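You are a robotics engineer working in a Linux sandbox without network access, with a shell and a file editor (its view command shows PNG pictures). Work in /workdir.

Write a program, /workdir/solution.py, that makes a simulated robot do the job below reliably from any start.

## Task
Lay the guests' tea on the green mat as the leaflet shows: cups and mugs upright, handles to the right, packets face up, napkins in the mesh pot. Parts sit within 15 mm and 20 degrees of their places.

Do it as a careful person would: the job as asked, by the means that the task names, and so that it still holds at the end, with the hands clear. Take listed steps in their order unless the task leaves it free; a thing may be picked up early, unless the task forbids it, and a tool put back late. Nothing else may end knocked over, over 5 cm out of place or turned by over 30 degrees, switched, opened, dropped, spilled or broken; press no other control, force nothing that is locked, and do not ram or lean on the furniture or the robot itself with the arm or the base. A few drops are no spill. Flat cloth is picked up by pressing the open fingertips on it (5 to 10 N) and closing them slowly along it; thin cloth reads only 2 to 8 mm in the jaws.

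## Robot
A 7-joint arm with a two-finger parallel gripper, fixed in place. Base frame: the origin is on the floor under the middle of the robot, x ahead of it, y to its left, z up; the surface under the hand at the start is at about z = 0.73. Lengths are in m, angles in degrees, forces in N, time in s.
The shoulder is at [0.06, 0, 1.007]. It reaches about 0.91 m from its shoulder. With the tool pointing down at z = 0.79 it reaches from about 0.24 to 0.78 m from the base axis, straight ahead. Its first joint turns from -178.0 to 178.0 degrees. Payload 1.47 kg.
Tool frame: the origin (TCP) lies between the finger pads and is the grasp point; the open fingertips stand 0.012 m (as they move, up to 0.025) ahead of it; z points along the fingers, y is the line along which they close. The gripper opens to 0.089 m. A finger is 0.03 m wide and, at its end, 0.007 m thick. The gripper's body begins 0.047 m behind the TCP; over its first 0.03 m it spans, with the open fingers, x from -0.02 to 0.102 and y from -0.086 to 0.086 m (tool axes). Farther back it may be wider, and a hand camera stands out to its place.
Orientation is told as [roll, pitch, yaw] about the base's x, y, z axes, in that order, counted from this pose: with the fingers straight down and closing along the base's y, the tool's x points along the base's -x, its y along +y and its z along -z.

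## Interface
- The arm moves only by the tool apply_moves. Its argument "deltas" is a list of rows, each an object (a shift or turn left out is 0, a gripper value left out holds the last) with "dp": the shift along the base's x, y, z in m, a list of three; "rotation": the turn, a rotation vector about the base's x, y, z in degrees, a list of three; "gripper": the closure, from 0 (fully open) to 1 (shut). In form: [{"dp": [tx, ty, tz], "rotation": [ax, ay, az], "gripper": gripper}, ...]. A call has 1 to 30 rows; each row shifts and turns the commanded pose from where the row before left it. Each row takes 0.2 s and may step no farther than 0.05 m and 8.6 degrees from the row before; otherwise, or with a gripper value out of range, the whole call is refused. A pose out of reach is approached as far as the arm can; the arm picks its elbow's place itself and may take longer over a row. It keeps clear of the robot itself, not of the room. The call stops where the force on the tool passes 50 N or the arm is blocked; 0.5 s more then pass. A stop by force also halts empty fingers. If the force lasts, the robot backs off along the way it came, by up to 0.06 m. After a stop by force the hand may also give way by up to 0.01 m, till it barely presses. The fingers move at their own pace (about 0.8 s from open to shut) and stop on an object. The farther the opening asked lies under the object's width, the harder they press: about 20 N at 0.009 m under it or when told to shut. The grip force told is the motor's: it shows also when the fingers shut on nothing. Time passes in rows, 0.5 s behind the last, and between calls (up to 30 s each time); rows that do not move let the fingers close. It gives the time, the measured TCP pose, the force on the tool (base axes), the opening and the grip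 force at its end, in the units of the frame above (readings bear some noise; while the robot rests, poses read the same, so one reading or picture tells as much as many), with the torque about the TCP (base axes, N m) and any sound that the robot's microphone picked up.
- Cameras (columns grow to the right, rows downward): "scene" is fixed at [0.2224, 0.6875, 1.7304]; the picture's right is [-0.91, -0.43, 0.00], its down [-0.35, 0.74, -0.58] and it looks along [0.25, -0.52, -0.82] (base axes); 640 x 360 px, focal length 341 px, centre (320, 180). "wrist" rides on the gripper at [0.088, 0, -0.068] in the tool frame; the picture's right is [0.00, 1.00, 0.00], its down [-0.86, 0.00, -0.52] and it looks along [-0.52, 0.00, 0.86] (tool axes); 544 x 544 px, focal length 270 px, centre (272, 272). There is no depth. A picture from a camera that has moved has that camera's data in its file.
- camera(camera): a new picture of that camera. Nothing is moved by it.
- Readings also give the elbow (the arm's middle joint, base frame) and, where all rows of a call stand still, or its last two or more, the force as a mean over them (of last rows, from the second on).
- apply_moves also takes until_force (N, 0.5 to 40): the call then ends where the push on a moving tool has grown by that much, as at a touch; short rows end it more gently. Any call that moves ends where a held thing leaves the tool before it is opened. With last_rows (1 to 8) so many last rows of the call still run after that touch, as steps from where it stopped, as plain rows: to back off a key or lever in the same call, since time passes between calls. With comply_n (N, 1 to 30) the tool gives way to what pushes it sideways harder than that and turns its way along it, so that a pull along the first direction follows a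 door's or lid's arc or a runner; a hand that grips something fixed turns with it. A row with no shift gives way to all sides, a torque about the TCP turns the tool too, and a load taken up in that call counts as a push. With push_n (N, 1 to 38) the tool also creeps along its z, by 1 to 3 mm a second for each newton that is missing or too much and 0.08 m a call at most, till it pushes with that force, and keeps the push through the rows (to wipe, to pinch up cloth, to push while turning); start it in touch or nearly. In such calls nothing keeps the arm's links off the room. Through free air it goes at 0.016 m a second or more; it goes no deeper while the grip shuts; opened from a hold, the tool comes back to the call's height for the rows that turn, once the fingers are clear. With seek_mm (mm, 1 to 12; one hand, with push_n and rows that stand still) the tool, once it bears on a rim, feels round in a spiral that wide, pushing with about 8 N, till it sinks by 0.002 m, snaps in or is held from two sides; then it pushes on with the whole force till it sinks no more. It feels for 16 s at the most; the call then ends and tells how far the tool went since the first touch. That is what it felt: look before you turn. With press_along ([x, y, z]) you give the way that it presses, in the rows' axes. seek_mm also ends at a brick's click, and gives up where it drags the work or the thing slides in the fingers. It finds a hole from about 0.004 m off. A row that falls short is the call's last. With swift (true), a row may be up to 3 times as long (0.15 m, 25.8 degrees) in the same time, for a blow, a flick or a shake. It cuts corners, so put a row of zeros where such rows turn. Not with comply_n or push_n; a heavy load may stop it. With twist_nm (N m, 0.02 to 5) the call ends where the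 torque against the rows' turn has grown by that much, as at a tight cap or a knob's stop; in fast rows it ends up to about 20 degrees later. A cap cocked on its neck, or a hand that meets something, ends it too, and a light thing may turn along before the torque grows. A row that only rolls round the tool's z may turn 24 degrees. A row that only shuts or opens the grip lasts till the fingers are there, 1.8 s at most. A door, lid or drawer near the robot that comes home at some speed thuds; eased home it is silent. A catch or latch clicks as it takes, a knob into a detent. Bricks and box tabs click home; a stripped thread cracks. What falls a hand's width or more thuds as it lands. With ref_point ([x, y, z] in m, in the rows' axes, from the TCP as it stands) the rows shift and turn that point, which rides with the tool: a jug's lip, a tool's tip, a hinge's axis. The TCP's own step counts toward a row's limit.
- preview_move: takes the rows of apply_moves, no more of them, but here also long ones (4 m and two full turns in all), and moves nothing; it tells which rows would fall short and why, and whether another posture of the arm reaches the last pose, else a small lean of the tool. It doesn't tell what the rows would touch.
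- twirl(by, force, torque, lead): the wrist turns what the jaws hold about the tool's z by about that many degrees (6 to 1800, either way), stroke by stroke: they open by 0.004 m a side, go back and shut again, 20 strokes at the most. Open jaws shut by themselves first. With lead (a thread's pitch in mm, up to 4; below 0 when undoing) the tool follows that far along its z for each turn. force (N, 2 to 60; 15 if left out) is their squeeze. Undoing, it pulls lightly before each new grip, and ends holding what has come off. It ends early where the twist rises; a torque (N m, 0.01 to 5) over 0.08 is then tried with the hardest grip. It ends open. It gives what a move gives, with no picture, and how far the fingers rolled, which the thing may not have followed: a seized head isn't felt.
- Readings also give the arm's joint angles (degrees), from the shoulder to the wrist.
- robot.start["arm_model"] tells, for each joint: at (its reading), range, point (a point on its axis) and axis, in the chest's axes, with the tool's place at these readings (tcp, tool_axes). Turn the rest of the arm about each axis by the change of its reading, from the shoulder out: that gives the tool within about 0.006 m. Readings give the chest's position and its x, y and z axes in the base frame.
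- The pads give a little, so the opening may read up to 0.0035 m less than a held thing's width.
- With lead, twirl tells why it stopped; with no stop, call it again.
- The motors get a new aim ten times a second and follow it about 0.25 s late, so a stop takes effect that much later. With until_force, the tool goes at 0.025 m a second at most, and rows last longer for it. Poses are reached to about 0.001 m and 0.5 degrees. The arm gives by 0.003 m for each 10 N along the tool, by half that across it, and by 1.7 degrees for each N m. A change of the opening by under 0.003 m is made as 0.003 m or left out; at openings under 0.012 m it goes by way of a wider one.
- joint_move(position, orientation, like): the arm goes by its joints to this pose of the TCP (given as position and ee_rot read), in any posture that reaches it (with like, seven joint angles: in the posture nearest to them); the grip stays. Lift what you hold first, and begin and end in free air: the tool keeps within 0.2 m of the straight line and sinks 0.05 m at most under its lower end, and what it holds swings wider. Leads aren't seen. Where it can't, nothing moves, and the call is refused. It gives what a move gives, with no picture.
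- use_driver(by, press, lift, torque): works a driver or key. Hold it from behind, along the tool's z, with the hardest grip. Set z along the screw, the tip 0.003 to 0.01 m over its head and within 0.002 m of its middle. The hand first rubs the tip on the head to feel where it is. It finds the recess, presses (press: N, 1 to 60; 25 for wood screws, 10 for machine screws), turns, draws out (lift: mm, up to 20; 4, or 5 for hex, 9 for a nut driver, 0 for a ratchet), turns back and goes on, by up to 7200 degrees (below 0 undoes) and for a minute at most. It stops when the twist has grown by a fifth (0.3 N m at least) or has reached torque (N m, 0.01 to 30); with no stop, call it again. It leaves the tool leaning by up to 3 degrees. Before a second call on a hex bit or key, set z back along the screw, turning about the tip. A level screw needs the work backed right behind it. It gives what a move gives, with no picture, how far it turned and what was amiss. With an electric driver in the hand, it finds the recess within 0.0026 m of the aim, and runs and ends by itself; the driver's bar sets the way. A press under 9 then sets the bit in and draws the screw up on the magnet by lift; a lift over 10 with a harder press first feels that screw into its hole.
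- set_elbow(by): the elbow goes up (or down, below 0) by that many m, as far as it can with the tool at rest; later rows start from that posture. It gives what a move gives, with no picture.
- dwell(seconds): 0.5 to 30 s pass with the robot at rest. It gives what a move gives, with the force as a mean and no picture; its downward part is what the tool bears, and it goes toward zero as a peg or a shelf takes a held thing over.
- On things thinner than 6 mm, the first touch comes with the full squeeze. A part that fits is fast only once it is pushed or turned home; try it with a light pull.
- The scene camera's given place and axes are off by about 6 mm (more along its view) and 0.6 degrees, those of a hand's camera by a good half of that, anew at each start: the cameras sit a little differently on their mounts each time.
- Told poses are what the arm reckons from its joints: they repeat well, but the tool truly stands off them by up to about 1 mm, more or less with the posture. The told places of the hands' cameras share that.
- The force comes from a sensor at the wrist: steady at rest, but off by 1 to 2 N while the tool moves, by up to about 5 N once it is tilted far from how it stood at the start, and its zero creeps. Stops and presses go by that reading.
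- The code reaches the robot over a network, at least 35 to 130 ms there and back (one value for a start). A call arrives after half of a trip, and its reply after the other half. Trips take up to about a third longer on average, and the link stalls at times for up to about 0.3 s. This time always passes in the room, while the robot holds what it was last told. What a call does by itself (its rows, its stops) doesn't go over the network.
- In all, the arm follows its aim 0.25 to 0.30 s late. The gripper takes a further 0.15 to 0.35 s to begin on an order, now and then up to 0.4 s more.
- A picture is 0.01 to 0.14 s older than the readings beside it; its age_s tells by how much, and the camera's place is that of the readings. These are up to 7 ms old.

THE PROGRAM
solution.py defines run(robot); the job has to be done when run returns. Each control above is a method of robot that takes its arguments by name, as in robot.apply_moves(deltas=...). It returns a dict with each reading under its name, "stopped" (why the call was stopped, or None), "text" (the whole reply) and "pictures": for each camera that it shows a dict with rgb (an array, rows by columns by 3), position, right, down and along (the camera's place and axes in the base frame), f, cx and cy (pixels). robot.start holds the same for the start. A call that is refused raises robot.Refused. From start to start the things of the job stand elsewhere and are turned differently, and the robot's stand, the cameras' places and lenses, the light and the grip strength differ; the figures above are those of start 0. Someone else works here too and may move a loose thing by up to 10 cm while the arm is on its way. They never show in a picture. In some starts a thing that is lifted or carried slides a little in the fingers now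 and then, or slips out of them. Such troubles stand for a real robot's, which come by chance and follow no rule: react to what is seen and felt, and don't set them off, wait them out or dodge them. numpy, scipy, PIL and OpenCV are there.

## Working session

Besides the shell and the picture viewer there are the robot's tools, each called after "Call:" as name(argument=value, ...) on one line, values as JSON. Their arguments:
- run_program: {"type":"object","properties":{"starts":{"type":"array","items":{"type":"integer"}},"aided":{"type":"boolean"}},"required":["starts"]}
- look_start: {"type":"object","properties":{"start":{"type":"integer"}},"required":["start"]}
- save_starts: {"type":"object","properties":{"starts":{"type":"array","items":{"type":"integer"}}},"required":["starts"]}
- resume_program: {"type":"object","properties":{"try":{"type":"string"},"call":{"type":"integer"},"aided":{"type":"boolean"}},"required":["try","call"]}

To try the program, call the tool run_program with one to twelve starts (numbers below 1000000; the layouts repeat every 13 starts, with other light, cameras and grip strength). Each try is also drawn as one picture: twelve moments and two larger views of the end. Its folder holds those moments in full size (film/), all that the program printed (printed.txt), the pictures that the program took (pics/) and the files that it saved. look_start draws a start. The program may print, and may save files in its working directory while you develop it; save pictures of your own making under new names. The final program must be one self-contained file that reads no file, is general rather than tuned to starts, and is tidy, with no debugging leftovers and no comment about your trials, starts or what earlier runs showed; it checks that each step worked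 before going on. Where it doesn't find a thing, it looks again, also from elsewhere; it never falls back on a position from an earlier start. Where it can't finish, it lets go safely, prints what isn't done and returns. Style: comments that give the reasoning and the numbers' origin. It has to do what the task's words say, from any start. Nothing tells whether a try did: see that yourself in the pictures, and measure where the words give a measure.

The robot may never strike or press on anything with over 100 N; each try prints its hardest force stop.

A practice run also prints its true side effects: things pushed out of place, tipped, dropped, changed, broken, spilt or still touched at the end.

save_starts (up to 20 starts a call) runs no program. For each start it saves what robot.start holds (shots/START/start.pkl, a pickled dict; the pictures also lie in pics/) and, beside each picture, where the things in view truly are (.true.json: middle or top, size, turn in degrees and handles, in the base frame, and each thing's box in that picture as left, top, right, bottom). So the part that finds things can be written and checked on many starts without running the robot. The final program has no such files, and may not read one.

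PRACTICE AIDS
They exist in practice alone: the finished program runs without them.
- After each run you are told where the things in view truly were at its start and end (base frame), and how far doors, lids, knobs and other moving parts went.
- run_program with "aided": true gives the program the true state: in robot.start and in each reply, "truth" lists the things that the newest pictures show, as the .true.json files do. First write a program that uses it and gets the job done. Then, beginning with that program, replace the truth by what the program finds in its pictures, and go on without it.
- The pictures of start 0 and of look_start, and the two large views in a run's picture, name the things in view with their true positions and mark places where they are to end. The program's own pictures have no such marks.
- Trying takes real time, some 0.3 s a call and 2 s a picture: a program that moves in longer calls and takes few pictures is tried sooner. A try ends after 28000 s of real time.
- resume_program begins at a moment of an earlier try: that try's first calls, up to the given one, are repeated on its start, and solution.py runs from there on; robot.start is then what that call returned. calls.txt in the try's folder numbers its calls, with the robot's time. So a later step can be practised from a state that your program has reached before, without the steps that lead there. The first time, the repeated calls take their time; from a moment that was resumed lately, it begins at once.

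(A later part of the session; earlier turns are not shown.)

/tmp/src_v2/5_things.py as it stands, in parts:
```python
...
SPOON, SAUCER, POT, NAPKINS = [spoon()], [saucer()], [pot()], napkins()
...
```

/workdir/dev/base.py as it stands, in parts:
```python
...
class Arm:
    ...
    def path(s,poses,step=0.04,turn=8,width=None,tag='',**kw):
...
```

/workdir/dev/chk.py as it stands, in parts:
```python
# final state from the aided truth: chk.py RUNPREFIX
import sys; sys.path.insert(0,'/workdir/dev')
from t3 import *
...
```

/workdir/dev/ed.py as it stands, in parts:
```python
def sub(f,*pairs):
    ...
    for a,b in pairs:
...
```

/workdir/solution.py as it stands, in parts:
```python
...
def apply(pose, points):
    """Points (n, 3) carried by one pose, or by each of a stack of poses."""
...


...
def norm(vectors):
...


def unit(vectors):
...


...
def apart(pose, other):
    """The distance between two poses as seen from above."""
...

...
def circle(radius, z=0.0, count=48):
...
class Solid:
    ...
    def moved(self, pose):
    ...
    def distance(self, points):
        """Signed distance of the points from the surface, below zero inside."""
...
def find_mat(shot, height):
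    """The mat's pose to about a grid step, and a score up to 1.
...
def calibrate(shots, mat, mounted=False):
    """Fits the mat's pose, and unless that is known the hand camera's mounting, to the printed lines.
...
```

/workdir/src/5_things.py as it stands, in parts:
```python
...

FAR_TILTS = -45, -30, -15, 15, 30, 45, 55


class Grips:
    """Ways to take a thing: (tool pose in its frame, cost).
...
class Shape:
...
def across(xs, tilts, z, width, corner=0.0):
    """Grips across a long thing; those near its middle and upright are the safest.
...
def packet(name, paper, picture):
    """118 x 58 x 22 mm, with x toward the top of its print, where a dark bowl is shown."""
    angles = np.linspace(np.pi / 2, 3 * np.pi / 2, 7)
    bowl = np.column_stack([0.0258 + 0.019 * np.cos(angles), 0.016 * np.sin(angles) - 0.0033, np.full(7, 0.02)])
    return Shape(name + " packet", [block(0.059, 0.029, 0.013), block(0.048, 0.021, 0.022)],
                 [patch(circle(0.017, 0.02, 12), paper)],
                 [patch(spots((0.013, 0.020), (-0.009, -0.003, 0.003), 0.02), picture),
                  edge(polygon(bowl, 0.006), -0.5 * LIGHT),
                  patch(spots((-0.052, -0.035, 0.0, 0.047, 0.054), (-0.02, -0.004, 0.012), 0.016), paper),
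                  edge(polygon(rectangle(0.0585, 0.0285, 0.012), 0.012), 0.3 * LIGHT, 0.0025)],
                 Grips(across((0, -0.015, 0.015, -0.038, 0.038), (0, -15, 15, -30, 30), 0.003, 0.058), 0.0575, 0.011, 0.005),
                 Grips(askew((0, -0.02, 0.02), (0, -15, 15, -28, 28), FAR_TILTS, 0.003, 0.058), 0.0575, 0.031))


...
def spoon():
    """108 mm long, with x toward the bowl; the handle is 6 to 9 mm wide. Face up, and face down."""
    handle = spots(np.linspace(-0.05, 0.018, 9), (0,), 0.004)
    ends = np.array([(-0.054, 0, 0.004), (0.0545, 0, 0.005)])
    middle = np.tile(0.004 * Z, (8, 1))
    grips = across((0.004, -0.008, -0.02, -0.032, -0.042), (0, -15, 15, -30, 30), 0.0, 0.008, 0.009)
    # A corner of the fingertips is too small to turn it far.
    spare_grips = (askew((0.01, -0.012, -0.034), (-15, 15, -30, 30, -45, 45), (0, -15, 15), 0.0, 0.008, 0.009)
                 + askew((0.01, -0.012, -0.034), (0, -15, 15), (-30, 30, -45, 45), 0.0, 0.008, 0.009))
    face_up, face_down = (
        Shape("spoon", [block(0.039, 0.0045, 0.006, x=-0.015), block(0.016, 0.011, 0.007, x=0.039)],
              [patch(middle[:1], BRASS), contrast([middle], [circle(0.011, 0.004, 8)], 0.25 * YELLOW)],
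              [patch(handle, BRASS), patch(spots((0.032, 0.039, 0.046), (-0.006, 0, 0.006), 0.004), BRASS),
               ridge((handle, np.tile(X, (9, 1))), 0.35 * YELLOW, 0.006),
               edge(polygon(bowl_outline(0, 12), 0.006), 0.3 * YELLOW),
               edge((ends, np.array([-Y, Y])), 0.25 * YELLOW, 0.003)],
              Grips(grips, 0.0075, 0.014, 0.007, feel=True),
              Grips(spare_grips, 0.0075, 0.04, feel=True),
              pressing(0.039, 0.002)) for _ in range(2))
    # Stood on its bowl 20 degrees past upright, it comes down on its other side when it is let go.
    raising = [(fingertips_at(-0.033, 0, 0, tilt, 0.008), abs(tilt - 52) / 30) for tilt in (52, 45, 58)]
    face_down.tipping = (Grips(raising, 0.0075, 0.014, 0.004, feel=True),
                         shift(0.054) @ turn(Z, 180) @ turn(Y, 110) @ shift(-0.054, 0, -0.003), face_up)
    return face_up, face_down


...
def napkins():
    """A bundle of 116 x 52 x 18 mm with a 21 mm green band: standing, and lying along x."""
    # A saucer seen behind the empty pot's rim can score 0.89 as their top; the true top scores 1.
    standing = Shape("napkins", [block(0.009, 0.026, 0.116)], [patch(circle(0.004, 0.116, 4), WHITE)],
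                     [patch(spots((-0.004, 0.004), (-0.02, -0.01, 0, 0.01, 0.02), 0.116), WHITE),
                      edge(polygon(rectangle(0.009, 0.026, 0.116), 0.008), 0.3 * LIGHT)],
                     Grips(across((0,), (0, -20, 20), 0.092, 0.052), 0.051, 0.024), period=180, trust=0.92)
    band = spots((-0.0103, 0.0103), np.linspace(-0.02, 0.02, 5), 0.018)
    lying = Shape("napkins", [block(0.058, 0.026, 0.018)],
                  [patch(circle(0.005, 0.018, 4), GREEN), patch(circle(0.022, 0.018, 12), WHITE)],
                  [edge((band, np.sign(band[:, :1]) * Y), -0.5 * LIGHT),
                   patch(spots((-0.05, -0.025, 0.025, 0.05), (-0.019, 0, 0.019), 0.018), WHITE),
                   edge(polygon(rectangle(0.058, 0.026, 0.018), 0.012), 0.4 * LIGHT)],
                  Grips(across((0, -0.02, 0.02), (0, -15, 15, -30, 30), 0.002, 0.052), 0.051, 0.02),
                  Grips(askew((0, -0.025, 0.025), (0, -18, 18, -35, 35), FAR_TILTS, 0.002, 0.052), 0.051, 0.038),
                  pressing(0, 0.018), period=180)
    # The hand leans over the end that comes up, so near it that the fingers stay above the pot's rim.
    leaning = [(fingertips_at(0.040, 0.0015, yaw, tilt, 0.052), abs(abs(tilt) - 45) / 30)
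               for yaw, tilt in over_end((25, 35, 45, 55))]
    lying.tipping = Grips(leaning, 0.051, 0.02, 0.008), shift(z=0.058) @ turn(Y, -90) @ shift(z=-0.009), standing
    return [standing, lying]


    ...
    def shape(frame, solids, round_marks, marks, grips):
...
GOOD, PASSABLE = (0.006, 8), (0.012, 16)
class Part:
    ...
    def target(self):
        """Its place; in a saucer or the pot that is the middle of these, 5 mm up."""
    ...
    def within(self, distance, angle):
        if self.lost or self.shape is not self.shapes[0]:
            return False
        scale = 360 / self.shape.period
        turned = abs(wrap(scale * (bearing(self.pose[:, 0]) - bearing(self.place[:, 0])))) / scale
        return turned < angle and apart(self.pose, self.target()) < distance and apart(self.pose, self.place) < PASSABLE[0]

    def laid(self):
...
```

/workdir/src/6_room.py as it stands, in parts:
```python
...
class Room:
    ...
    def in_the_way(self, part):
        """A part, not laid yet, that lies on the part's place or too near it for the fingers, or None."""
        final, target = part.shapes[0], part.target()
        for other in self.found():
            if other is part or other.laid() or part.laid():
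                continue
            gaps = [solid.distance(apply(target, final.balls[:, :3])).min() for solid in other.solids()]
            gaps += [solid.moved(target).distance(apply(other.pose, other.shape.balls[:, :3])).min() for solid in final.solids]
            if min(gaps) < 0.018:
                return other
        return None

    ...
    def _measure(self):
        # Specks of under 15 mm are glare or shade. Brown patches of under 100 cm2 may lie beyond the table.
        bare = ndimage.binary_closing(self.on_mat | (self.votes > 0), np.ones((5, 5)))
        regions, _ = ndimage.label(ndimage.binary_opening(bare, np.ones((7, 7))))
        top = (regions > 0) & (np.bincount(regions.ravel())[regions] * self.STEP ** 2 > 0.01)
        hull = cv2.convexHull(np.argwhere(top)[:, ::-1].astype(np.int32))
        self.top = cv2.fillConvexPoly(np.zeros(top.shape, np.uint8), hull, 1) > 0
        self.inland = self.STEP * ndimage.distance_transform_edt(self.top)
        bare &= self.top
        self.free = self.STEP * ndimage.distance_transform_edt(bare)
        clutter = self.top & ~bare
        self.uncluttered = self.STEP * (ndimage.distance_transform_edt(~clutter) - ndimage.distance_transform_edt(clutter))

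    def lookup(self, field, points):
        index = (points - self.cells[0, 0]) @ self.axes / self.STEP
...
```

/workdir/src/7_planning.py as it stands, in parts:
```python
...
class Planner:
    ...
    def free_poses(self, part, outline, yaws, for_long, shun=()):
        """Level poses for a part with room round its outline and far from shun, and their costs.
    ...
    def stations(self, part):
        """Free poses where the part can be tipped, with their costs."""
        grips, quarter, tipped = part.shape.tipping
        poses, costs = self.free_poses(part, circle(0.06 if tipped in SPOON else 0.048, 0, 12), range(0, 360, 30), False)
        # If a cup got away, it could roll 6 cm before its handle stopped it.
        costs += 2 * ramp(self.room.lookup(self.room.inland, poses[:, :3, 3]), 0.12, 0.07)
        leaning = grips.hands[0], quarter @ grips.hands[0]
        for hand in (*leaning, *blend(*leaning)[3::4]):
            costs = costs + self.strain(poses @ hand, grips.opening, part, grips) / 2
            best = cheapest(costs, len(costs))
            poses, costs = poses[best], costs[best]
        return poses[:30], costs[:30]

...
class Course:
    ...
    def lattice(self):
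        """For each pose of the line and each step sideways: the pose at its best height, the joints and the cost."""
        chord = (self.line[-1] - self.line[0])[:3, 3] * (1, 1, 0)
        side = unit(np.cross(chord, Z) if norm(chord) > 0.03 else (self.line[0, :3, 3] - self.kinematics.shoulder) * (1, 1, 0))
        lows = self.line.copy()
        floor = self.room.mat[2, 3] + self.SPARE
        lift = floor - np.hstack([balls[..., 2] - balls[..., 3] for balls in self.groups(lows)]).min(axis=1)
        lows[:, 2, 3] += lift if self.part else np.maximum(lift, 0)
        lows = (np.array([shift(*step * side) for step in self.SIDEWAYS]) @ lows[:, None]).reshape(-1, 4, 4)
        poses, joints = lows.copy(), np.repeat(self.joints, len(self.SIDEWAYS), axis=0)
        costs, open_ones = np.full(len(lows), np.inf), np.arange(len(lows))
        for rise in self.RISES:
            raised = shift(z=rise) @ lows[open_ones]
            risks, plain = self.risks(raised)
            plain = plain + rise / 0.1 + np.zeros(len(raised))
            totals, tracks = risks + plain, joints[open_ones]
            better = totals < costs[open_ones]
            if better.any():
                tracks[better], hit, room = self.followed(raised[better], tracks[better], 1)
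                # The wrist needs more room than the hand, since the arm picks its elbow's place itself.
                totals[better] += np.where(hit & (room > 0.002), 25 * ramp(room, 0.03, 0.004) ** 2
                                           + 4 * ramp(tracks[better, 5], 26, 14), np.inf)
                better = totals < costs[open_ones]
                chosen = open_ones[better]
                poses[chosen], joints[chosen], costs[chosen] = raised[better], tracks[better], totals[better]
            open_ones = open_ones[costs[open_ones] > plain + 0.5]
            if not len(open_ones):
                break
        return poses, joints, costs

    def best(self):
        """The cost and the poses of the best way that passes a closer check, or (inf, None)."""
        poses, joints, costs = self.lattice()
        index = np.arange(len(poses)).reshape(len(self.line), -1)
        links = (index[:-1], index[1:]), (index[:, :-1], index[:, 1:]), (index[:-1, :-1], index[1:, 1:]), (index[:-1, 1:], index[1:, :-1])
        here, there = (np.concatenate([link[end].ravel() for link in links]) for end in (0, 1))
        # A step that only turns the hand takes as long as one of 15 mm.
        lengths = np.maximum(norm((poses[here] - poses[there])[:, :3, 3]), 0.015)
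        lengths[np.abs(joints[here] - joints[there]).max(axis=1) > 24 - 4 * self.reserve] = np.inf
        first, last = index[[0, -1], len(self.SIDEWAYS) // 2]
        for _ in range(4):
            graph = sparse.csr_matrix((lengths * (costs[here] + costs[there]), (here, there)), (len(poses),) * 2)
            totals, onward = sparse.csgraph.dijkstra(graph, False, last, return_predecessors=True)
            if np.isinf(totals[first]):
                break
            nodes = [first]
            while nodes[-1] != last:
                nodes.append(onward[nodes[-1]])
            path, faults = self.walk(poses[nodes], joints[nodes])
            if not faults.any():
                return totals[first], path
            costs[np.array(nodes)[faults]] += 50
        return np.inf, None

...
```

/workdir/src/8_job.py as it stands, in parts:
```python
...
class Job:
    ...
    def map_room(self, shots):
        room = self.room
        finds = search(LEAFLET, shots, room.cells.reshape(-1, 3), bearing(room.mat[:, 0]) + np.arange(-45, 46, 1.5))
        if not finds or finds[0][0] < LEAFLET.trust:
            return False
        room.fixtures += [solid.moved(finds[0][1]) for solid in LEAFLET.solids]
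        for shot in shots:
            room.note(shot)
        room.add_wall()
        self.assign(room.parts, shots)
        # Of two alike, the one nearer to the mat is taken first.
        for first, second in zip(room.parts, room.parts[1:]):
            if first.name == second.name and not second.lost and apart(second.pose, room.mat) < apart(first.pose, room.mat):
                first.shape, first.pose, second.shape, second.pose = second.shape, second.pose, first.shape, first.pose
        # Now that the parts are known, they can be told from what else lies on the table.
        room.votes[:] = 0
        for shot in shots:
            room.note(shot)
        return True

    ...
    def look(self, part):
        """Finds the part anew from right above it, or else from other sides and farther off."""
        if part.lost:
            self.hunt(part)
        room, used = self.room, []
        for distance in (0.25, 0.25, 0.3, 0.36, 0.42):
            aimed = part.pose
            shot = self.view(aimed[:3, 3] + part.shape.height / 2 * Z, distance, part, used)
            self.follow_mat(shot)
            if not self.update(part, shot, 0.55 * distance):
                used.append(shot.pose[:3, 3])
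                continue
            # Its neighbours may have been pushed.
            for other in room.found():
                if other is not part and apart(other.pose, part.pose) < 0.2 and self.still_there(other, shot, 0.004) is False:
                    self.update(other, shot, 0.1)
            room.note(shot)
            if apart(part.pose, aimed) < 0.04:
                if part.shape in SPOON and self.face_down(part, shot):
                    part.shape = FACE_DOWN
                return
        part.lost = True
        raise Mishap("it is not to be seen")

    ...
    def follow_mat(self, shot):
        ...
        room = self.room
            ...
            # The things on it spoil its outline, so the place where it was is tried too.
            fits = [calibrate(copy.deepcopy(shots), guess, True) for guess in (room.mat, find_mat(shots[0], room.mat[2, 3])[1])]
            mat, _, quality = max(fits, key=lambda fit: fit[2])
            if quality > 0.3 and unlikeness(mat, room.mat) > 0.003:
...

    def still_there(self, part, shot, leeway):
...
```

```bash
cd /workdir && cat > /tmp/e.py <<'EOF'
import sys; sys.path.insert(0,'/workdir/dev')
from ed import sub
sub('src/5_things.py',
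 ('''                 Grips(across((0, -0.015, 0.015, -0.038, 0.038), (0, -15, 15, -30, 30), 0.003, 0.058), 0.0575, 0.011, 0.005),
''','''                 Grips(across((0, -0.015, 0.015, -0.038, 0.038), TILTS, 0.003, 0.058), 0.0575, 0.011, 0.005),
'''),
 ("FAR_TILTS = -45, -30, -15, 15, 30, 45, 55\n","TILTS, FAR_TILTS = (0, -15, 15, -30, 30), (-45, -30, -15, 15, 30, 45, 55)\n"),
 ("-0.032, -0.042), (0, -15, 15, -30, 30), 0.0","-0.032, -0.042), TILTS, 0.0"),
 ("across((0, -0.02, 0.02), (0, -15, 15, -30, 30), 0.002","across((0, -0.02, 0.02), TILTS, 0.002"),
 ('''        return turned < angle and apart(self.pose, self.target()) < distance and apart(self.pose, self.place) < PASSABLE[0]
''','''        return (turned < angle and apart(self.pose, self.target()) < distance
                and apart(self.pose, self.place) < PASSABLE[0])
'''))
sub('src/6_room.py',
 ('''            gaps += [solid.moved(target).distance(apply(other.pose, other.shape.balls[:, :3])).min() for solid in final.solids]
''','''            gaps += [solid.moved(target).distance(apply(other.pose, other.shape.balls[:, :3])).min()
                     for solid in final.solids]
'''),
 ('''        self.uncluttered = self.STEP * (ndimage.distance_transform_edt(~clutter) - ndimage.distance_transform_edt(clutter))
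''','''        self.uncluttered = self.STEP * (ndimage.distance_transform_edt(~clutter)
                                        - ndimage.distance_transform_edt(clutter))
'''))
sub('src/7_planning.py',
 ('''        poses, costs = self.free_poses(part, circle(0.06 if tipped in SPOON else 0.048, 0, 12), range(0, 360, 30), False)
''','''        outline = circle(0.06 if tipped in SPOON else 0.048, 0, 12)
        poses, costs = self.free_poses(part, outline, range(0, 360, 30), False)
'''),
 ('''        side = unit(np.cross(chord, Z) if norm(chord) > 0.03 else (self.line[0, :3, 3] - self.kinematics.shoulder) * (1, 1, 0))
''','''        outward = (self.line[0, :3, 3] - self.kinematics.shoulder) * (1, 1, 0)
        side = unit(np.cross(chord, Z) if norm(chord) > 0.03 else outward)
'''),
 ('''        links = (index[:-1], index[1:]), (index[:, :-1], index[:, 1:]), (index[:-1, :-1], index[1:, 1:]), (index[:-1, 1:], index[1:, :-1])
''','''        links = [(index[:-1], index[1:]), (index[:, :-1], index[:, 1:]),
                 (index[:-1, :-1], index[1:, 1:]), (index[:-1, 1:], index[1:, :-1])]
'''))
sub('src/8_job.py',
 ('''            if first.name == second.name and not second.lost and apart(second.pose, room.mat) < apart(first.pose, room.mat):
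''','''            twins = first.name == second.name and not second.lost
            if twins and apart(second.pose, room.mat) < apart(first.pose, room.mat):
'''),
 ('''                if other is not part and apart(other.pose, part.pose) < 0.2 and self.still_there(other, shot, 0.004) is False:
''','''                near = other is not part and apart(other.pose, part.pose) < 0.2
                if near and self.still_there(other, shot, 0.004) is False:
'''),
 ('''            fits = [calibrate(copy.deepcopy(shots), guess, True) for guess in (room.mat, find_mat(shots[0], room.mat[2, 3])[1])]
''','''            guesses = room.mat, find_mat(shots[0], room.mat[2, 3])[1]
            fits = [calibrate(copy.deepcopy(shots), guess, True) for guess in guesses]
'''))
EOF
python3 /tmp/e.py; ./build.sh; awk 'length>120' solution.py; ls /tmp/cal.pkl; (dev/all.sh > /tmp/all1.txt 2>&1; echo done >> /tmp/all1.txt) & sleep 560; cat /tmp/all1.txt
```

```text
2016 solution.py
/tmp/cal.pkl
L0 seed None grips 26 pics 59 rows 2962 calls 523 min6 19 max3 56 h0 45 h 46/67 t 61 {} []
L1 seed None grips 27 pics 61 rows 3090 calls 554 min6 19 max3 62 h0 49 h 48/67 t 65 {'draw': 1} []
L2 seed None grips 25 pics 57 rows 3047 calls 528 min6 11 max3 66 h0 50 h 49/67 t 55 {} []
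L3 seed None grips 24 pics 55 rows 2888 calls 501 min6 19 max3 57 h0 48 h 49/67 t 53 {} []
L4 seed None grips 26 pics 60 rows 2909 calls 518 min6 23 max3 59 h0 43 h 46/67 t 61 {} []
L5 seed None grips 26 pics 59 rows 2999 calls 543 min6 20 max3 60 h0 45 h 46/67 t 59 {} []
L7 seed None grips 25 pics 56 rows 2984 calls 524 min6 23 max3 63 h0 48 h 49/67 t 57 {'draw': 1} []
L6 seed None grips 27 pics 62 rows 2991 calls 498 min6 20 max3 48 h0 48 h 48/67 t 70 {'draw': 2} []
L8 seed None grips 24 pics 54 rows 2750 calls 470 min6 24 max3 56 h0 49 h 48/67 t 53 {} []
L9 seed None grips 26 pics 59 rows 2999 calls 520 min6 20 max3 51 h0 48 h 48/67 t 60 {'draw': 1} []
L10 seed None grips 25 pics 57 rows 3057 calls 538 min6 20 max3 61 h0 48 h 49/67 t 52 {} []
L11 seed None grips 23 pics 52 rows 2818 calls 497 min6 15 max3 52 h0 49 h 50/67 t 46 {} []
L12 seed None grips 24 pics 55 rows 2921 calls 518 min6 23 max3 48 h0 47 h 48/67 t 49 {} []
done
```

```bash
cd /workdir && cmp solution.py core.py && md5sum solution.py && cp solution.py /tmp/final_a.py && cp -r src /tmp/src_v6
```

```text
609e0e9d724d84f07e21c3a4152adb46  solution.py
```

Call:
run_program(starts=[91,92,93,94,95,96,97,98,99,100,101,102])

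```text
start 91: the program ran to its end; ended at 1359 s after 666 calls; force stops 0; side effects: none; picture: runs/030_start91/film.png
truly, at the start (base frame, m): banded saucer middle [0.387, -0.179, 0.74], turned -131.0 degrees; banded cup middle [0.37, 0.491, 0.762], turned -168.0 degrees; banded mug middle [0.476, 0.503, 0.77], turned -168.0 degrees; brass spoon middle [0.465, 0.272, 0.737], turned 135.0 degrees; banded saucer middle [0.386, -0.351, 0.74], turned -64.0 degrees; banded cup middle [0.38, 0.399, 0.762], turned -177.0 degrees; banded mug middle [0.487, 0.411, 0.77], turned -177.0 degrees; brass spoon middle [0.66, 0.597, 0.733], turned 6.0 degrees; orange snack packet middle [0.544, -0.282, 0.741], turned -96.0 degrees; purple snack packet middle [0.594, -0.363, 0.741], turned 91.0 degrees; blue snack packet middle [0.558, -0.186, 0.741], turned -82.0 degrees; small mesh pot middle [0.747, 0.397, 0.774], turned 27.0 degrees; napkin bundle middle [0.753, -0.231, 0.739], turned 0.0 degrees; green tea mat middle [0.477, 0.085, 0.732], turned -90.0 degrees; tea setting leaflet middle [0.77, 0.083, 0.863], turned -95.0 degrees
truly, at the end (base frame, m): banded saucer middle [0.4, 0.224, 0.744], turned -161.0 degrees; banded cup middle [0.401, 0.214, 0.766], turned -92.0 degrees; banded mug middle [0.562, 0.239, 0.77], turned -89.0 degrees; brass spoon middle [0.4, -0.092, 0.737], turned 0.0 degrees; banded saucer middle [0.403, -0.019, 0.744], turned -33.0 degrees; banded cup middle [0.404, -0.029, 0.766], turned -88.0 degrees; banded mug middle [0.562, -0.08, 0.77], turned -90.0 degrees; brass spoon middle [0.4, 0.153, 0.737], turned 0.0 degrees; orange snack packet middle [0.56, 0.16, 0.745], turned -91.0 degrees; purple snack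 packet middle [0.559, 0.086, 0.745], turned -90.0 degrees; blue snack packet middle [0.559, 0.011, 0.745], turned -90.0 degrees; small mesh pot middle [0.432, 0.085, 0.778], turned 57.0 degrees; napkin bundle middle [0.431, 0.085, 0.796], turned -90.0 degrees; green tea mat middle [0.477, 0.085, 0.732], turned -90.0 degrees; tea setting leaflet middle [0.77, 0.083, 0.863], turned -95.0 degrees; cup tray middle [0.433, 0.452, 0.738], turned -84.0 degrees
truly, parts that move: yellow mailer right inner wall turns from 90 (shut) to 0 (open) degrees: 0 at the start, 0 to 0 on the way, 0 at the end; yellow mailer right lid wing turns from 90 (shut) to 0 (open) degrees: 0 at the start, 0 to 0 on the way, 0 at the end

start 92: the program ran to its end; ended at 1410 s after 704 calls; force stops 0; side effects: none; picture: runs/030_start92/film.png
truly, at the start (base frame, m): banded saucer middle [0.327, -0.25, 0.74], turned 180.0 degrees; banded cup middle [0.308, 0.443, 0.762], turned -172.0 degrees; banded mug middle [0.415, 0.446, 0.77], turned -172.0 degrees; brass spoon middle [0.784, 0.28, 0.733], turned 166.0 degrees; banded saucer middle [0.32, -0.4, 0.74], turned 152.0 degrees; banded cup middle [0.311, 0.351, 0.762], turned 179.0 degrees; banded mug middle [0.418, 0.354, 0.77], turned 179.0 degrees; brass spoon middle [0.39, 0.183, 0.737], turned 85.0 degrees; orange snack packet middle [0.492, -0.308, 0.741], turned -88.0 degrees; purple snack packet middle [0.491, -0.41, 0.741], turned -90.0 degrees; blue snack packet middle [0.504, -0.223, 0.741], turned -89.0 degrees; small mesh pot middle [0.579, 0.309, 0.774], turned 166.0 degrees; napkin bundle middle [0.628, -0.34, 0.739], turned -13.0 degrees; green tea mat middle [0.427, 0.035, 0.732],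 turned -90.0 degrees; tea setting leaflet middle [0.736, 0.016, 0.863], turned -98.0 degrees
truly, at the end (base frame, m): banded saucer middle [0.351, 0.174, 0.744], turned 150.0 degrees; banded cup middle [0.352, 0.162, 0.766], turned -85.0 degrees; banded mug middle [0.512, 0.188, 0.77], turned -89.0 degrees; brass spoon middle [0.35, 0.102, 0.737], turned 0.0 degrees; banded saucer middle [0.351, -0.072, 0.744], turned -178.0 degrees; banded cup middle [0.352, -0.084, 0.766], turned -88.0 degrees; banded mug middle [0.512, -0.131, 0.77], turned -91.0 degrees; brass spoon middle [0.35, -0.144, 0.737], turned -1.0 degrees; orange snack packet middle [0.51, 0.11, 0.745], turned -90.0 degrees; purple snack packet middle [0.509, 0.034, 0.745], turned -90.0 degrees; blue snack packet middle [0.51, -0.04, 0.745], turned -90.0 degrees; small mesh pot middle [0.383, 0.034, 0.778], turned 166.0 degrees; napkin bundle middle [0.381, 0.033, 0.796], turned 89.0 degrees; green tea mat middle [0.427, 0.035, 0.732], turned -90.0 degrees; tea setting leaflet middle [0.736, 0.016, 0.863], turned -98.0 degrees; cup tray middle [0.368, 0.399, 0.738], turned -88.0 degrees
truly, parts that move: yellow mailer right inner wall turns from 90 (shut) to 0 (open) degrees: 0 at the start, 0 to 0 on the way, 0 at the end; yellow mailer right front ear turns from 90 (shut) to 0 (open) degrees: -0 at the start, -0 to -0 on the way, -0 at the end

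start 93: the program ran to its end; ended at 1487 s after 741 calls; force stops 0; side effects: none; picture: runs/030_start93/film.png
truly, at the start (base frame, m): banded saucer middle [0.324, -0.21, 0.74], turned 168.0 degrees; banded cup middle [0.316, 0.457, 0.762], turned -174.0 degrees; banded mug middle [0.423, 0.457, 0.77], turned -174.0 degrees; brass spoon middle [0.528, 0.197, 0.737], turned 160.0 degrees; banded saucer middle [0.326, -0.366, 0.74], turned 60.0 degrees; banded cup middle [0.316, 0.365, 0.762], turned 177.0 degrees; banded mug middle [0.423, 0.365, 0.77], turned 177.0 degrees; brass spoon middle [0.729, 0.415, 0.736], turned -177.0 degrees; orange snack packet middle [0.477, -0.267, 0.741], turned -90.0 degrees; purple snack packet middle [0.502, -0.355, 0.741], turned -100.0 degrees; blue snack packet middle [0.504, -0.175, 0.741], turned -87.0 degrees; small mesh pot middle [0.559, 0.371, 0.774], turned 173.0 degrees; napkin bundle middle [0.694, -0.246, 0.739], turned 32.0 degrees; green tea mat middle [0.427, 0.085, 0.732], turned -90.0 degrees; tea setting leaflet middle [0.716, 0.125, 0.863], turned -91.0 degrees; cup tray middle [0.374, 0.411, 0.738], turned -90.0 degrees
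truly, at the end (base frame, m): banded saucer middle [0.353, 0.223, 0.744], turned 137.0 degrees; banded cup middle [0.354, 0.211, 0.766], turned -91.0 degrees; banded mug middle [0.513, 0.236, 0.77], turned -89.0 degrees; brass spoon middle [0.352, -0.095, 0.737], turned 0.0 degrees; banded saucer middle [0.353, -0.02, 0.744], turned 105.0 degrees; banded cup middle [0.353, -0.03, 0.766], turned -89.0 degrees; banded mug middle [0.513, -0.081, 0.77], turned -92.0 degrees; brass spoon middle [0.351, 0.151, 0.737], turned 0.0 degrees; orange snack packet middle [0.509, 0.16, 0.745], turned -90.0 degrees; purple snack packet middle [0.51, 0.084, 0.745], turned -90.0 degrees; blue snack packet middle [0.51, 0.009, 0.745], turned -90.0 degrees; small mesh pot middle [0.383, 0.085, 0.778], turned 173.0 degrees; napkin bundle middle [0.384, 0.082, 0.796], turned 90.0 degrees; green tea mat middle [0.427, 0.085, 0.732], turned -90.0 degrees; tea setting leaflet middle [0.716, 0.125, 0.863], turned -91.0 degrees; cup tray middle [0.374, 0.411, 0.738], turned -90.0 degrees
truly, parts that move: yellow mailer right inner wall turns from 90 (shut) to 0 (open) degrees: 0 at the start, 0 to 0 on the way, 0 at the end; yellow mailer right wall top turns from 90 (shut) to 0 (open) degrees: 0 at the start, 0 to 0 on the way, 0 at the end; yellow mailer right front ear turns from 90 (shut) to 0 (open) degrees: -0 at the start, -0 to -0 on the way, -0 at the end

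start 94: the program ran to its end; ended at 1306 s after 651 calls; force stops 0; side effects: none; picture: runs/030_start94/film.png
truly, at the start (base frame, m): banded saucer middle [0.345, -0.268, 0.74], turned -121.0 degrees; banded cup middle [0.32, 0.4, 0.762], turned -169.0 degrees; banded mug middle [0.427, 0.408, 0.77], turned -169.0 degrees; brass spoon middle [0.666, 0.346, 0.733], turned -115.0 degrees; banded saucer middle [0.314, -0.433, 0.74], turned 41.0 degrees; banded cup middle [0.327, 0.308, 0.762], turned -178.0 degrees; banded mug middle [0.434, 0.317, 0.77], turned -178.0 degrees; brass spoon middle [0.499, 0.116, 0.737], turned -126.0 degrees; orange snack packet middle [0.506, -0.366, 0.741], turned -88.0 degrees; purple snack packet middle [0.483, -0.451, 0.741], turned -84.0 degrees; blue snack packet middle [0.499, -0.289, 0.741], turned -89.0 degrees; small mesh pot middle [0.573, 0.278, 0.774], turned -176.0 degrees; napkin bundle middle [0.662, -0.337, 0.739], turned -26.0 degrees; green tea mat middle [0.427, -0.015, 0.732], turned -90.0 degrees; tea setting leaflet middle [0.702, 0.003, 0.863], turned -90.0 degrees
truly, at the end (base frame, m): banded saucer middle [0.35, 0.124, 0.744], turned -150.0 degrees; banded cup middle [0.35, 0.112, 0.766], turned -88.0 degrees; banded mug middle [0.511, 0.138, 0.77], turned -88.0 degrees; brass spoon middle [0.349, 0.052, 0.737], turned 0.0 degrees; banded saucer middle [0.351, -0.122, 0.744], turned 72.0 degrees; banded cup middle [0.351, -0.134, 0.766], turned -88.0 degrees; banded mug middle [0.513, -0.18, 0.77], turned -89.0 degrees; brass spoon middle [0.351, -0.194, 0.737], turned 0.0 degrees; orange snack packet middle [0.51, 0.06, 0.745], turned -90.0 degrees; purple snack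 packet middle [0.51, -0.015, 0.745], turned -90.0 degrees; blue snack packet middle [0.51, -0.088, 0.745], turned -90.0 degrees; small mesh pot middle [0.383, -0.015, 0.778], turned -175.0 degrees; napkin bundle middle [0.382, -0.016, 0.796], turned -90.0 degrees; green tea mat middle [0.427, -0.015, 0.732], turned -90.0 degrees; tea setting leaflet middle [0.702, 0.003, 0.863], turned -90.0 degrees
truly, parts that move: yellow mailer right inner wall turns from 90 (shut) to 0 (open) degrees: 0 at the start, 0 to 0 on the way, 0 at the end

start 95: the program ran to its end; ended at 1527 s after 766 calls; force stops 0; side effects: none; picture: runs/030_start95/film.png
truly, at the start (base frame, m): banded saucer middle [0.34, -0.147, 0.74], turned 180.0 degrees; banded cup middle [0.317, 0.515, 0.762], turned -172.0 degrees; banded mug middle [0.424, 0.518, 0.77], turned -172.0 degrees; brass spoon middle [0.475, 0.236, 0.737], turned -160.0 degrees; banded saucer middle [0.346, -0.291, 0.74], turned -128.0 degrees; banded cup middle [0.32, 0.423, 0.762], turned 179.0 degrees; banded mug middle [0.427, 0.426, 0.77], turned 179.0 degrees; brass spoon middle [0.397, 0.307, 0.737], turned 178.0 degrees; orange snack packet middle [0.507, -0.209, 0.741], turned -92.0 degrees; purple snack packet middle [0.522, -0.315, 0.741], turned -90.0 degrees; blue snack packet middle [0.504, -0.123, 0.741], turned -89.0 degrees; small mesh pot middle [0.766, 0.422, 0.774], turned 92.0 degrees; napkin bundle middle [0.722, -0.177, 0.739], turned 27.0 degrees; tea setting leaflet middle [0.719, 0.125, 0.863], turned -93.0 degrees; green tea mat middle [0.427, 0.135, 0.732], turned -90.0 degrees
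truly, at the end (base frame, m): banded saucer middle [0.349, 0.276, 0.744], turned 147.0 degrees; banded cup middle [0.348, 0.265, 0.766], turned -88.0 degrees; banded mug middle [0.512, 0.288, 0.77], turned -88.0 degrees; brass spoon middle [0.352, -0.044, 0.737], turned 0.0 degrees; banded saucer middle [0.352, 0.029, 0.744], turned -128.0 degrees; banded cup middle [0.352, 0.019, 0.766], turned -88.0 degrees; banded mug middle [0.513, -0.031, 0.77], turned -90.0 degrees; brass spoon middle [0.349, 0.202, 0.737], turned 0.0 degrees; orange snack packet middle [0.509, 0.21, 0.745], turned -90.0 degrees; purple snack packet middle [0.509, 0.136, 0.745], turned -90.0 degrees; blue snack packet middle [0.51, 0.059, 0.745], turned -90.0 degrees; small mesh pot middle [0.744, 0.401, 0.774], turned 87.0 degrees; napkin bundle middle [0.722, -0.177, 0.739], turned 27.0 degrees; green tea mat middle [0.427, 0.135, 0.732], turned -90.0 degrees; tea setting leaflet middle [0.719, 0.125, 0.863], turned -93.0 degrees; cup tray middle [0.376, 0.471, 0.738], turned -88.0 degrees
Not done: the pot: no grip on it can be reached
Not done: the napkins: the pot for it is not in place

start 96: the program ran to its end; ended at 4566 s after 2186 calls; force stops 0; side effects: guest spoon rest was pushed out of place; picture: runs/030_start96/film.png
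truly, at the start (base frame, m): banded saucer middle [0.328, -0.231, 0.74], turned -111.0 degrees; banded cup middle [0.326, 0.446, 0.762], turned 178.0 degrees; banded mug middle [0.432, 0.431, 0.77], turned 178.0 degrees; brass spoon middle [0.76, 0.398, 0.733], turned -108.0 degrees; banded saucer middle [0.311, -0.386, 0.74], turned -180.0 degrees; banded cup middle [0.313, 0.354, 0.762], turned 169.0 degrees; banded mug middle [0.419, 0.34, 0.77], turned 169.0 degrees; brass spoon middle [0.554, 0.223, 0.737], turned -150.0 degrees; orange snack packet middle [0.485, -0.305, 0.741], turned -86.0 degrees; purple snack packet middle [0.49, -0.407, 0.741], turned -96.0 degrees; blue snack packet middle [0.504, -0.223, 0.741], turned -89.0 degrees; small mesh pot middle [0.573, 0.319, 0.774], turned -178.0 degrees; napkin bundle middle [0.679, -0.321, 0.739], turned -24.0 degrees; cup tray middle [0.377, 0.392, 0.738], turned -98.0 degrees; green tea mat middle [0.427, 0.035, 0.732], turned -90.0 degrees; spoon rest middle [0.561, 0.429, 0.735], turned -90.0 degrees
truly, at the end (base frame, m): banded saucer middle [0.389, 0.32, 0.744], turned -111.0 degrees; banded cup middle [0.384, 0.307, 0.766], turned -97.0 degrees; banded mug middle [0.456, 0.527, 0.77], turned -180.0 degrees; brass spoon middle [0.757, 0.401, 0.733], turned -108.0 degrees; banded saucer middle [0.358, 0.073, 0.744], turned 167.0 degrees; banded cup middle [0.354, 0.063, 0.766], turned -97.0 degrees; banded mug middle [0.511, 0.002, 0.77], turned -98.0 degrees; brass spoon middle [0.601, 0.346, 0.737], turned -168.0 degrees; orange snack packet middle [0.553, -0.379, 0.741], turned -98.0 degrees; purple snack packet middle [0.515, -0.456, 0.741], turned -94.0 degrees; blue snack packet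 middle [0.568, -0.211, 0.741], turned -79.0 degrees; small mesh pot middle [0.405, 0.182, 0.778], turned -169.0 degrees; napkin bundle middle [0.405, 0.183, 0.796], turned -96.0 degrees; green tea mat middle [0.449, 0.175, 0.732], turned -96.0 degrees; cup tray middle [0.403, 0.487, 0.738], turned -96.0 degrees; tea setting leaflet middle [0.737, 0.013, 0.863], turned -96.0 degrees
truly, parts that move: yellow mailer right inner wall turns from 90 (shut) to 0 (open) degrees: 0 at the start, 0 to 0 on the way, 0 at the end
Not done: the orange packet: the jaws did not close on it
Not done: the purple packet: the jaws did not close on it
Not done: the blue packet: the jaws did not close on it
Not done: the mug: the jaws did not close on it
Not done: the spoon: the jaws did not close on it
Not done: the spoon: the jaws did not close on it

start 97: the program ran to its end; ended at 1566 s after 770 calls; force stops 0; side effects: none; picture: runs/030_start97/film.png
truly, at the start (base frame, m): banded saucer middle [0.438, -0.217, 0.74], turned -180.0 degrees; banded cup middle [0.404, 0.462, 0.762], turned -174.0 degrees; banded mug middle [0.511, 0.462, 0.77], turned -174.0 degrees; brass spoon middle [0.448, 0.567, 0.733], turned -173.0 degrees; banded saucer middle [0.445, -0.36, 0.74], turned 101.0 degrees; banded cup middle [0.404, 0.369, 0.762], turned 177.0 degrees; banded mug middle [0.512, 0.37, 0.77], turned 177.0 degrees; brass spoon middle [0.862, 0.335, 0.733], turned -124.0 degrees; orange snack packet middle [0.61, -0.261, 0.741], turned -80.0 degrees; purple snack packet middle [0.589, -0.362, 0.741], turned -85.0 degrees; blue snack packet middle [0.599, -0.173, 0.741], turned -89.0 degrees; small mesh pot middle [0.69, 0.375, 0.774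], turned -171.0 degrees; napkin bundle middle [0.767, -0.249, 0.739], turned 11.0 degrees
truly, at the end (base frame, m): banded saucer middle [0.451, 0.227, 0.744], turned -119.0 degrees; banded cup middle [0.451, 0.217, 0.766], turned -91.0 degrees; banded mug middle [0.612, 0.244, 0.77], turned -83.0 degrees; brass spoon middle [0.447, 0.153, 0.737], turned 0.0 degrees; banded saucer middle [0.453, -0.018, 0.744], turned 130.0 degrees; banded cup middle [0.453, -0.029, 0.766], turned -91.0 degrees; banded mug middle [0.611, -0.083, 0.77], turned -83.0 degrees; brass spoon middle [0.451, -0.093, 0.737], turned 0.0 degrees; orange snack packet middle [0.61, 0.16, 0.745], turned -91.0 degrees; purple snack packet middle [0.61, 0.086, 0.745], turned -89.0 degrees; blue snack packet middle [0.61, 0.011, 0.745], turned -90.0 degrees; small mesh pot middle [0.481, 0.085, 0.778], turned -170.0 degrees; napkin bundle middle [0.477, 0.086, 0.796], turned -90.0 degrees; green tea mat middle [0.527, 0.085, 0.732], turned -90.0 degrees; tea setting leaflet middle [0.808, 0.044, 0.863], turned -90.0 degrees; cup tray middle [0.462, 0.416, 0.738], turned -89.0 degrees
truly, parts that move: yellow mailer right inner wall turns from 90 (shut) to 0 (open) degrees: 0 at the start, 0 to 0 on the way, 0 at the end

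start 98: the program ran to its end; ended at 1505 s after 758 calls; force stops 0; side effects: none; picture: runs/030_start98/film.png
truly, at the start (base frame, m): banded saucer middle [0.348, -0.269, 0.74], turned 66.0 degrees; banded cup middle [0.328, 0.454, 0.762], turned -174.0 degrees; banded mug middle [0.435, 0.454, 0.77], turned -174.0 degrees; brass spoon middle [0.551, 0.362, 0.744], turned -83.0 degrees; banded saucer middle [0.384, -0.421, 0.74], turned 73.0 degrees; banded cup middle [0.328, 0.362, 0.762], turned 177.0 degrees; banded mug middle [0.435, 0.362, 0.77], turned 177.0 degrees; brass spoon middle [0.597, 0.518, 0.733], turned -39.0 degrees; orange snack packet middle [0.492, -0.308, 0.741], turned -88.0 degrees; purple snack packet middle [0.611, -0.413, 0.741], turned -90.0 degrees; blue snack packet middle [0.51, -0.223, 0.741], turned -88.0 degrees; small mesh pot middle [0.716, 0.32, 0.774], turned -17.0 degrees; napkin bundle middle [0.723, -0.278, 0.739], turned -28.0 degrees; cup tray middle [0.386, 0.409, 0.738], turned -90.0 degrees; spoon rest middle [0.572, 0.363, 0.735], turned -83.0 degrees; green tea mat middle [0.427, 0.035, 0.732], turned -90.0 degrees
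truly, at the end (base frame, m): banded saucer middle [0.351, 0.175, 0.744], turned 111.0 degrees; banded cup middle [0.351, 0.164, 0.766], turned -88.0 degrees; banded mug middle [0.511, 0.19, 0.77], turned -89.0 degrees; brass spoon middle [0.348, -0.144, 0.737], turned 0.0 degrees; banded saucer middle [0.351, -0.07, 0.744], turned 107.0 degrees; banded cup middle [0.351, -0.08, 0.766], turned -91.0 degrees; banded mug middle [0.513, -0.128, 0.77], turned -88.0 degrees; brass spoon middle [0.348, 0.103, 0.737], turned 0.0 degrees; orange snack packet middle [0.508, 0.111, 0.745], turned -90.0 degrees; purple snack packet middle [0.509, 0.036, 0.745], turned -89.0 degrees; blue snack packet middle [0.51, -0.039, 0.745], turned -90.0 degrees; small mesh pot middle [0.381, 0.037, 0.778], turned -49.0 degrees; napkin bundle middle [0.381, 0.037, 0.796], turned 90.0 degrees; green tea mat middle [0.427, 0.035, 0.732], turned -90.0 degrees; tea setting leaflet middle [0.727, 0.026, 0.863], turned -92.0 degrees
truly, parts that move: yellow mailer right inner wall turns from 90 (shut) to 0 (open) degrees: 0 at the start, 0 to 0 on the way, 0 at the end; yellow mailer right front ear turns from 90 (shut) to 0 (open) degrees: -0 at the start, -0 to -0 on the way, -0 at the end

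start 99: the program ran to its end; ended at 1275 s after 651 calls; force stops 0; side effects: none; picture: runs/030_start99/film.png
truly, at the start (base frame, m): banded saucer middle [0.359, -0.165, 0.74], turned 178.0 degrees; banded cup middle [0.377, 0.474, 0.762], turned 180.0 degrees; banded mug middle [0.484, 0.463, 0.77], turned 180.0 degrees; brass spoon middle [0.618, 0.397, 0.744], turned -83.0 degrees; banded saucer middle [0.379, -0.323, 0.74], turned -63.0 degrees; banded cup middle [0.367, 0.383, 0.762], turned 171.0 degrees; banded mug middle [0.474, 0.372, 0.77], turned 171.0 degrees; brass spoon middle [0.68, 0.456, 0.733], turned -82.0 degrees; orange snack packet middle [0.539, -0.261, 0.741], turned -92.0 degrees; purple snack packet middle [0.574, -0.362, 0.741], turned -86.0 degrees; blue snack packet middle [0.541, -0.183, 0.741], turned -89.0 degrees; small mesh pot middle [0.749, 0.396, 0.774], turned 77.0 degrees; napkin bundle middle [0.707, -0.237, 0.739], turned -24.0 degrees; green tea mat middle [0.477, 0.085, 0.732], turned -90.0 degrees
truly, at the end (base frame, m): banded saucer middle [0.401, 0.223, 0.744], turned 133.0 degrees; banded cup middle [0.401, 0.211, 0.766], turned -91.0 degrees; banded mug middle [0.561, 0.238, 0.77], turned -88.0 degrees; brass spoon middle [0.4, -0.095, 0.737], turned 0.0 degrees; banded saucer middle [0.403, -0.021, 0.744], turned -63.0 degrees; banded cup middle [0.403, -0.031, 0.766], turned -88.0 degrees; banded mug middle [0.562, -0.08, 0.77], turned -95.0 degrees; brass spoon middle [0.399, 0.153, 0.737], turned 1.0 degrees; orange snack packet middle [0.558, 0.16, 0.745], turned -90.0 degrees; purple snack packet middle [0.56, 0.085, 0.745], turned -90.0 degrees; blue snack packet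 middle [0.56, 0.01, 0.745], turned -90.0 degrees; small mesh pot middle [0.433, 0.085, 0.778], turned 93.0 degrees; napkin bundle middle [0.432, 0.085, 0.796], turned -89.0 degrees; green tea mat middle [0.477, 0.085, 0.732], turned -90.0 degrees; tea setting leaflet middle [0.781, 0.062, 0.863], turned -94.0 degrees; cup tray middle [0.43, 0.423, 0.738], turned -96.0 degrees
truly, parts that move: yellow mailer right inner wall turns from 90 (shut) to 0 (open) degrees: 0 at the start, 0 to 0 on the way, 0 at the end

start 100: the program ran to its end; ended at 1383 s after 677 calls; force stops 0; side effects: none; picture: runs/030_start100/film.png
truly, at the start (base frame, m): banded saucer middle [0.488, 0.082, 0.74], turned 143.0 degrees; banded cup middle [-0.034, 0.57, 0.762], turned -135.0 degrees; banded mug middle [0.049, 0.637, 0.77], turned -135.0 degrees; brass spoon middle [0.316, 0.773, 0.733], turned -65.0 degrees; banded saucer middle [0.595, -0.028, 0.74], turned -139.0 degrees; banded cup middle [0.023, 0.498, 0.762], turned -144.0 degrees; banded mug middle [0.107, 0.565, 0.77], turned -144.0 degrees; orange snack packet middle [0.654, 0.141, 0.741], turned -41.0 degrees; purple snack packet middle [0.726, 0.077, 0.741], turned -44.0 degrees; blue snack packet middle [0.58, 0.181, 0.741], turned -43.0 degrees; small mesh pot middle [0.255, 0.614, 0.774], turned -139.0 degrees; napkin bundle middle [0.754, 0.225, 0.739], turned 43.0 degrees; green tea mat middle [0.348, 0.327, 0.732], turned -45.0 degrees; tea setting leaflet middle [0.552, 0.527, 0.863], turned -42.0 degrees
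truly, at the end (base frame, m): banded saucer middle [0.196, 0.372, 0.744], turned -159.0 degrees; banded cup middle [0.205, 0.363, 0.766], turned -43.0 degrees; banded mug middle [0.3, 0.495, 0.77], turned -45.0 degrees; brass spoon middle [0.246, 0.319, 0.737], turned 45.0 degrees; banded saucer middle [0.368, 0.2, 0.744], turned -124.0 degrees; banded cup middle [0.377, 0.191, 0.766], turned -46.0 degrees; banded mug middle [0.525, 0.269, 0.77], turned -47.0 degrees; brass spoon middle [0.42, 0.145, 0.737], turned 45.0 degrees; orange snack packet middle [0.354, 0.436, 0.745], turned -45.0 degrees; purple snack packet middle [0.407, 0.385, 0.745], turned -45.0 degrees; blue snack packet middle [0.46, 0.331, 0.745], turned -45.0 degrees; small mesh pot middle [0.317, 0.294, 0.778], turned -138.0 degrees; napkin bundle middle [0.317, 0.292, 0.796], turned 135.0 degrees; green tea mat middle [0.348, 0.327, 0.732], turned -45.0 degrees; tea setting leaflet middle [0.552, 0.527, 0.863], turned -42.0 degrees
truly, parts that move: yellow mailer right inner wall turns from 90 (shut) to 0 (open) degrees: 0 at the start, 0 to 0 on the way, 0 at the end; yellow mailer right front ear turns from 90 (shut) to 0 (open) degrees: -0 at the start, -0 to -0 on the way, -0 at the end; yellow mailer right wall top turns from 90 (shut) to 0 (open) degrees: 0 at the start, 0 to 0 on the way, 0 at the end; yellow mailer right lid wing turns from 90 (shut) to 0 (open) degrees: 0 at the start, 0 to 0 on the way, 0 at the end

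start 101: the program ran to its end; ended at 1364 s after 695 calls; force stops 0; side effects: none; picture: runs/030_start101/film.png
truly, at the start (base frame, m): banded saucer middle [0.313, -0.208, 0.74], turned -81.0 degrees; banded cup middle [0.312, 0.44, 0.762], turned -171.0 degrees; banded mug middle [0.42, 0.445, 0.77], turned -171.0 degrees; brass spoon middle [0.512, 0.162, 0.737], turned -109.0 degrees; banded saucer middle [0.341, -0.377, 0.74], turned 56.0 degrees; banded cup middle [0.316, 0.348, 0.762], turned 180.0 degrees; banded mug middle [0.424, 0.353, 0.77], turned 180.0 degrees; brass spoon middle [0.657, 0.506, 0.733], turned -21.0 degrees; orange snack packet middle [0.495, -0.311, 0.741], turned -91.0 degrees; purple snack packet middle [0.548, -0.413, 0.741], turned -89.0 degrees; blue snack packet middle [0.482, -0.23, 0.741], turned -84.0 degrees; small mesh pot middle [0.556, 0.31, 0.774], turned -178.0 degrees; napkin bundle middle [0.597, -0.267, 0.739], turned 1.0 degrees; green tea mat middle [0.427, 0.035, 0.732], turned -90.0 degrees; tea setting leaflet middle [0.728, 0.039, 0.863], turned -93.0 degrees; cup tray middle [0.372, 0.397, 0.738], turned -87.0 degrees
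truly, at the end (base frame, m): banded saucer middle [0.352, 0.173, 0.744], turned -52.0 degrees; banded cup middle [0.352, 0.163, 0.766], turned -92.0 degrees; banded mug middle [0.512, 0.187, 0.77], turned -87.0 degrees; brass spoon middle [0.35, -0.144, 0.737], turned 0.0 degrees; banded saucer middle [0.353, -0.07, 0.744], turned 56.0 degrees; banded cup middle [0.353, -0.082, 0.766], turned -90.0 degrees; banded mug middle [0.513, -0.13, 0.77], turned -88.0 degrees; brass spoon middle [0.352, 0.102, 0.737], turned 0.0 degrees; orange snack packet middle [0.51, 0.11, 0.745], turned -90.0 degrees; purple snack packet middle [0.509, 0.036, 0.745], turned -90.0 degrees; blue snack packet middle [0.509, -0.041, 0.745], turned -89.0 degrees; small mesh pot middle [0.382, 0.034, 0.778], turned -179.0 degrees; napkin bundle middle [0.381, 0.034, 0.796], turned 90.0 degrees; green tea mat middle [0.427, 0.035, 0.732], turned -90.0 degrees; tea setting leaflet middle [0.728, 0.039, 0.863], turned -93.0 degrees; cup tray middle [0.372, 0.397, 0.738], turned -87.0 degrees
truly, parts that move: yellow mailer right inner wall turns from 90 (shut) to 0 (open) degrees: 0 at the start, 0 to 0 on the way, 0 at the end; yellow mailer right lid wing turns from 90 (shut) to 0 (open) degrees: 0 at the start, 0 to 0 on the way, 0 at the end

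start 102: the program ran to its end; ended at 1213 s after 596 calls; force stops 0; side effects: none; picture: runs/030_start102/film.png
truly, at the start (base frame, m): banded saucer middle [0.309, -0.305, 0.741], turned 39.0 degrees; banded cup middle [0.321, 0.318, 0.762], turned -177.0 degrees; banded mug middle [0.428, 0.312, 0.77], turned -177.0 degrees; banded saucer middle [0.34, -0.463, 0.74], turned 171.0 degrees; banded cup middle [0.316, 0.226, 0.762], turned 174.0 degrees; banded mug middle [0.423, 0.22, 0.77], turned 174.0 degrees; brass spoon middle [0.743, 0.285, 0.733], turned -125.0 degrees; orange snack packet middle [0.48, -0.406, 0.741], turned -93.0 degrees; purple snack packet middle [0.497, -0.503, 0.741], turned -98.0 degrees; blue snack packet middle [0.504, -0.323, 0.741], turned -89.0 degrees; small mesh pot middle [0.559, 0.225, 0.774], turned 179.0 degrees; napkin bundle middle [0.623, -0.404, 0.739], turned 15.0 degrees; green tea mat middle [0.427, -0.065, 0.732], turned -90.0 degrees; tea setting leaflet middle [0.731, -0.063, 0.863], turned -95.0 degrees; cup tray middle [0.376, 0.269, 0.738], turned -93.0 degrees
truly, at the end (base frame, m): banded saucer middle [0.351, 0.073, 0.744], turned 100.0 degrees; banded cup middle [0.352, 0.062, 0.766], turned -93.0 degrees; banded mug middle [0.512, 0.085, 0.77], turned -88.0 degrees; brass spoon middle [0.354, 0.002, 0.737], turned 0.0 degrees; banded saucer middle [0.351, -0.173, 0.744], turned -173.0 degrees; banded cup middle [0.351, -0.184, 0.766], turned -88.0 degrees; banded mug middle [0.513, -0.23, 0.77], turned -88.0 degrees; brass spoon middle [0.352, -0.244, 0.737], turned 0.0 degrees; orange snack packet middle [0.509, 0.009, 0.745], turned -90.0 degrees; purple snack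 packet middle [0.509, -0.065, 0.745], turned -91.0 degrees; blue snack packet middle [0.51, -0.141, 0.745], turned -89.0 degrees; small mesh pot middle [0.381, -0.067, 0.778], turned 180.0 degrees; napkin bundle middle [0.382, -0.066, 0.796], turned 90.0 degrees; green tea mat middle [0.427, -0.065, 0.732], turned -90.0 degrees; tea setting leaflet middle [0.731, -0.063, 0.863], turned -95.0 degrees; cup tray middle [0.376, 0.269, 0.738], turned -93.0 degrees
truly, parts that move: yellow mailer right inner wall turns from 90 (shut) to 0 (open) degrees: 0 at the start, 0 to 0 on the way, 0 at the end; yellow mailer right lid wing turns from 90 (shut) to 0 (open) degrees: 0 at the start, 0 to 0 on the way, 0 at the end
```

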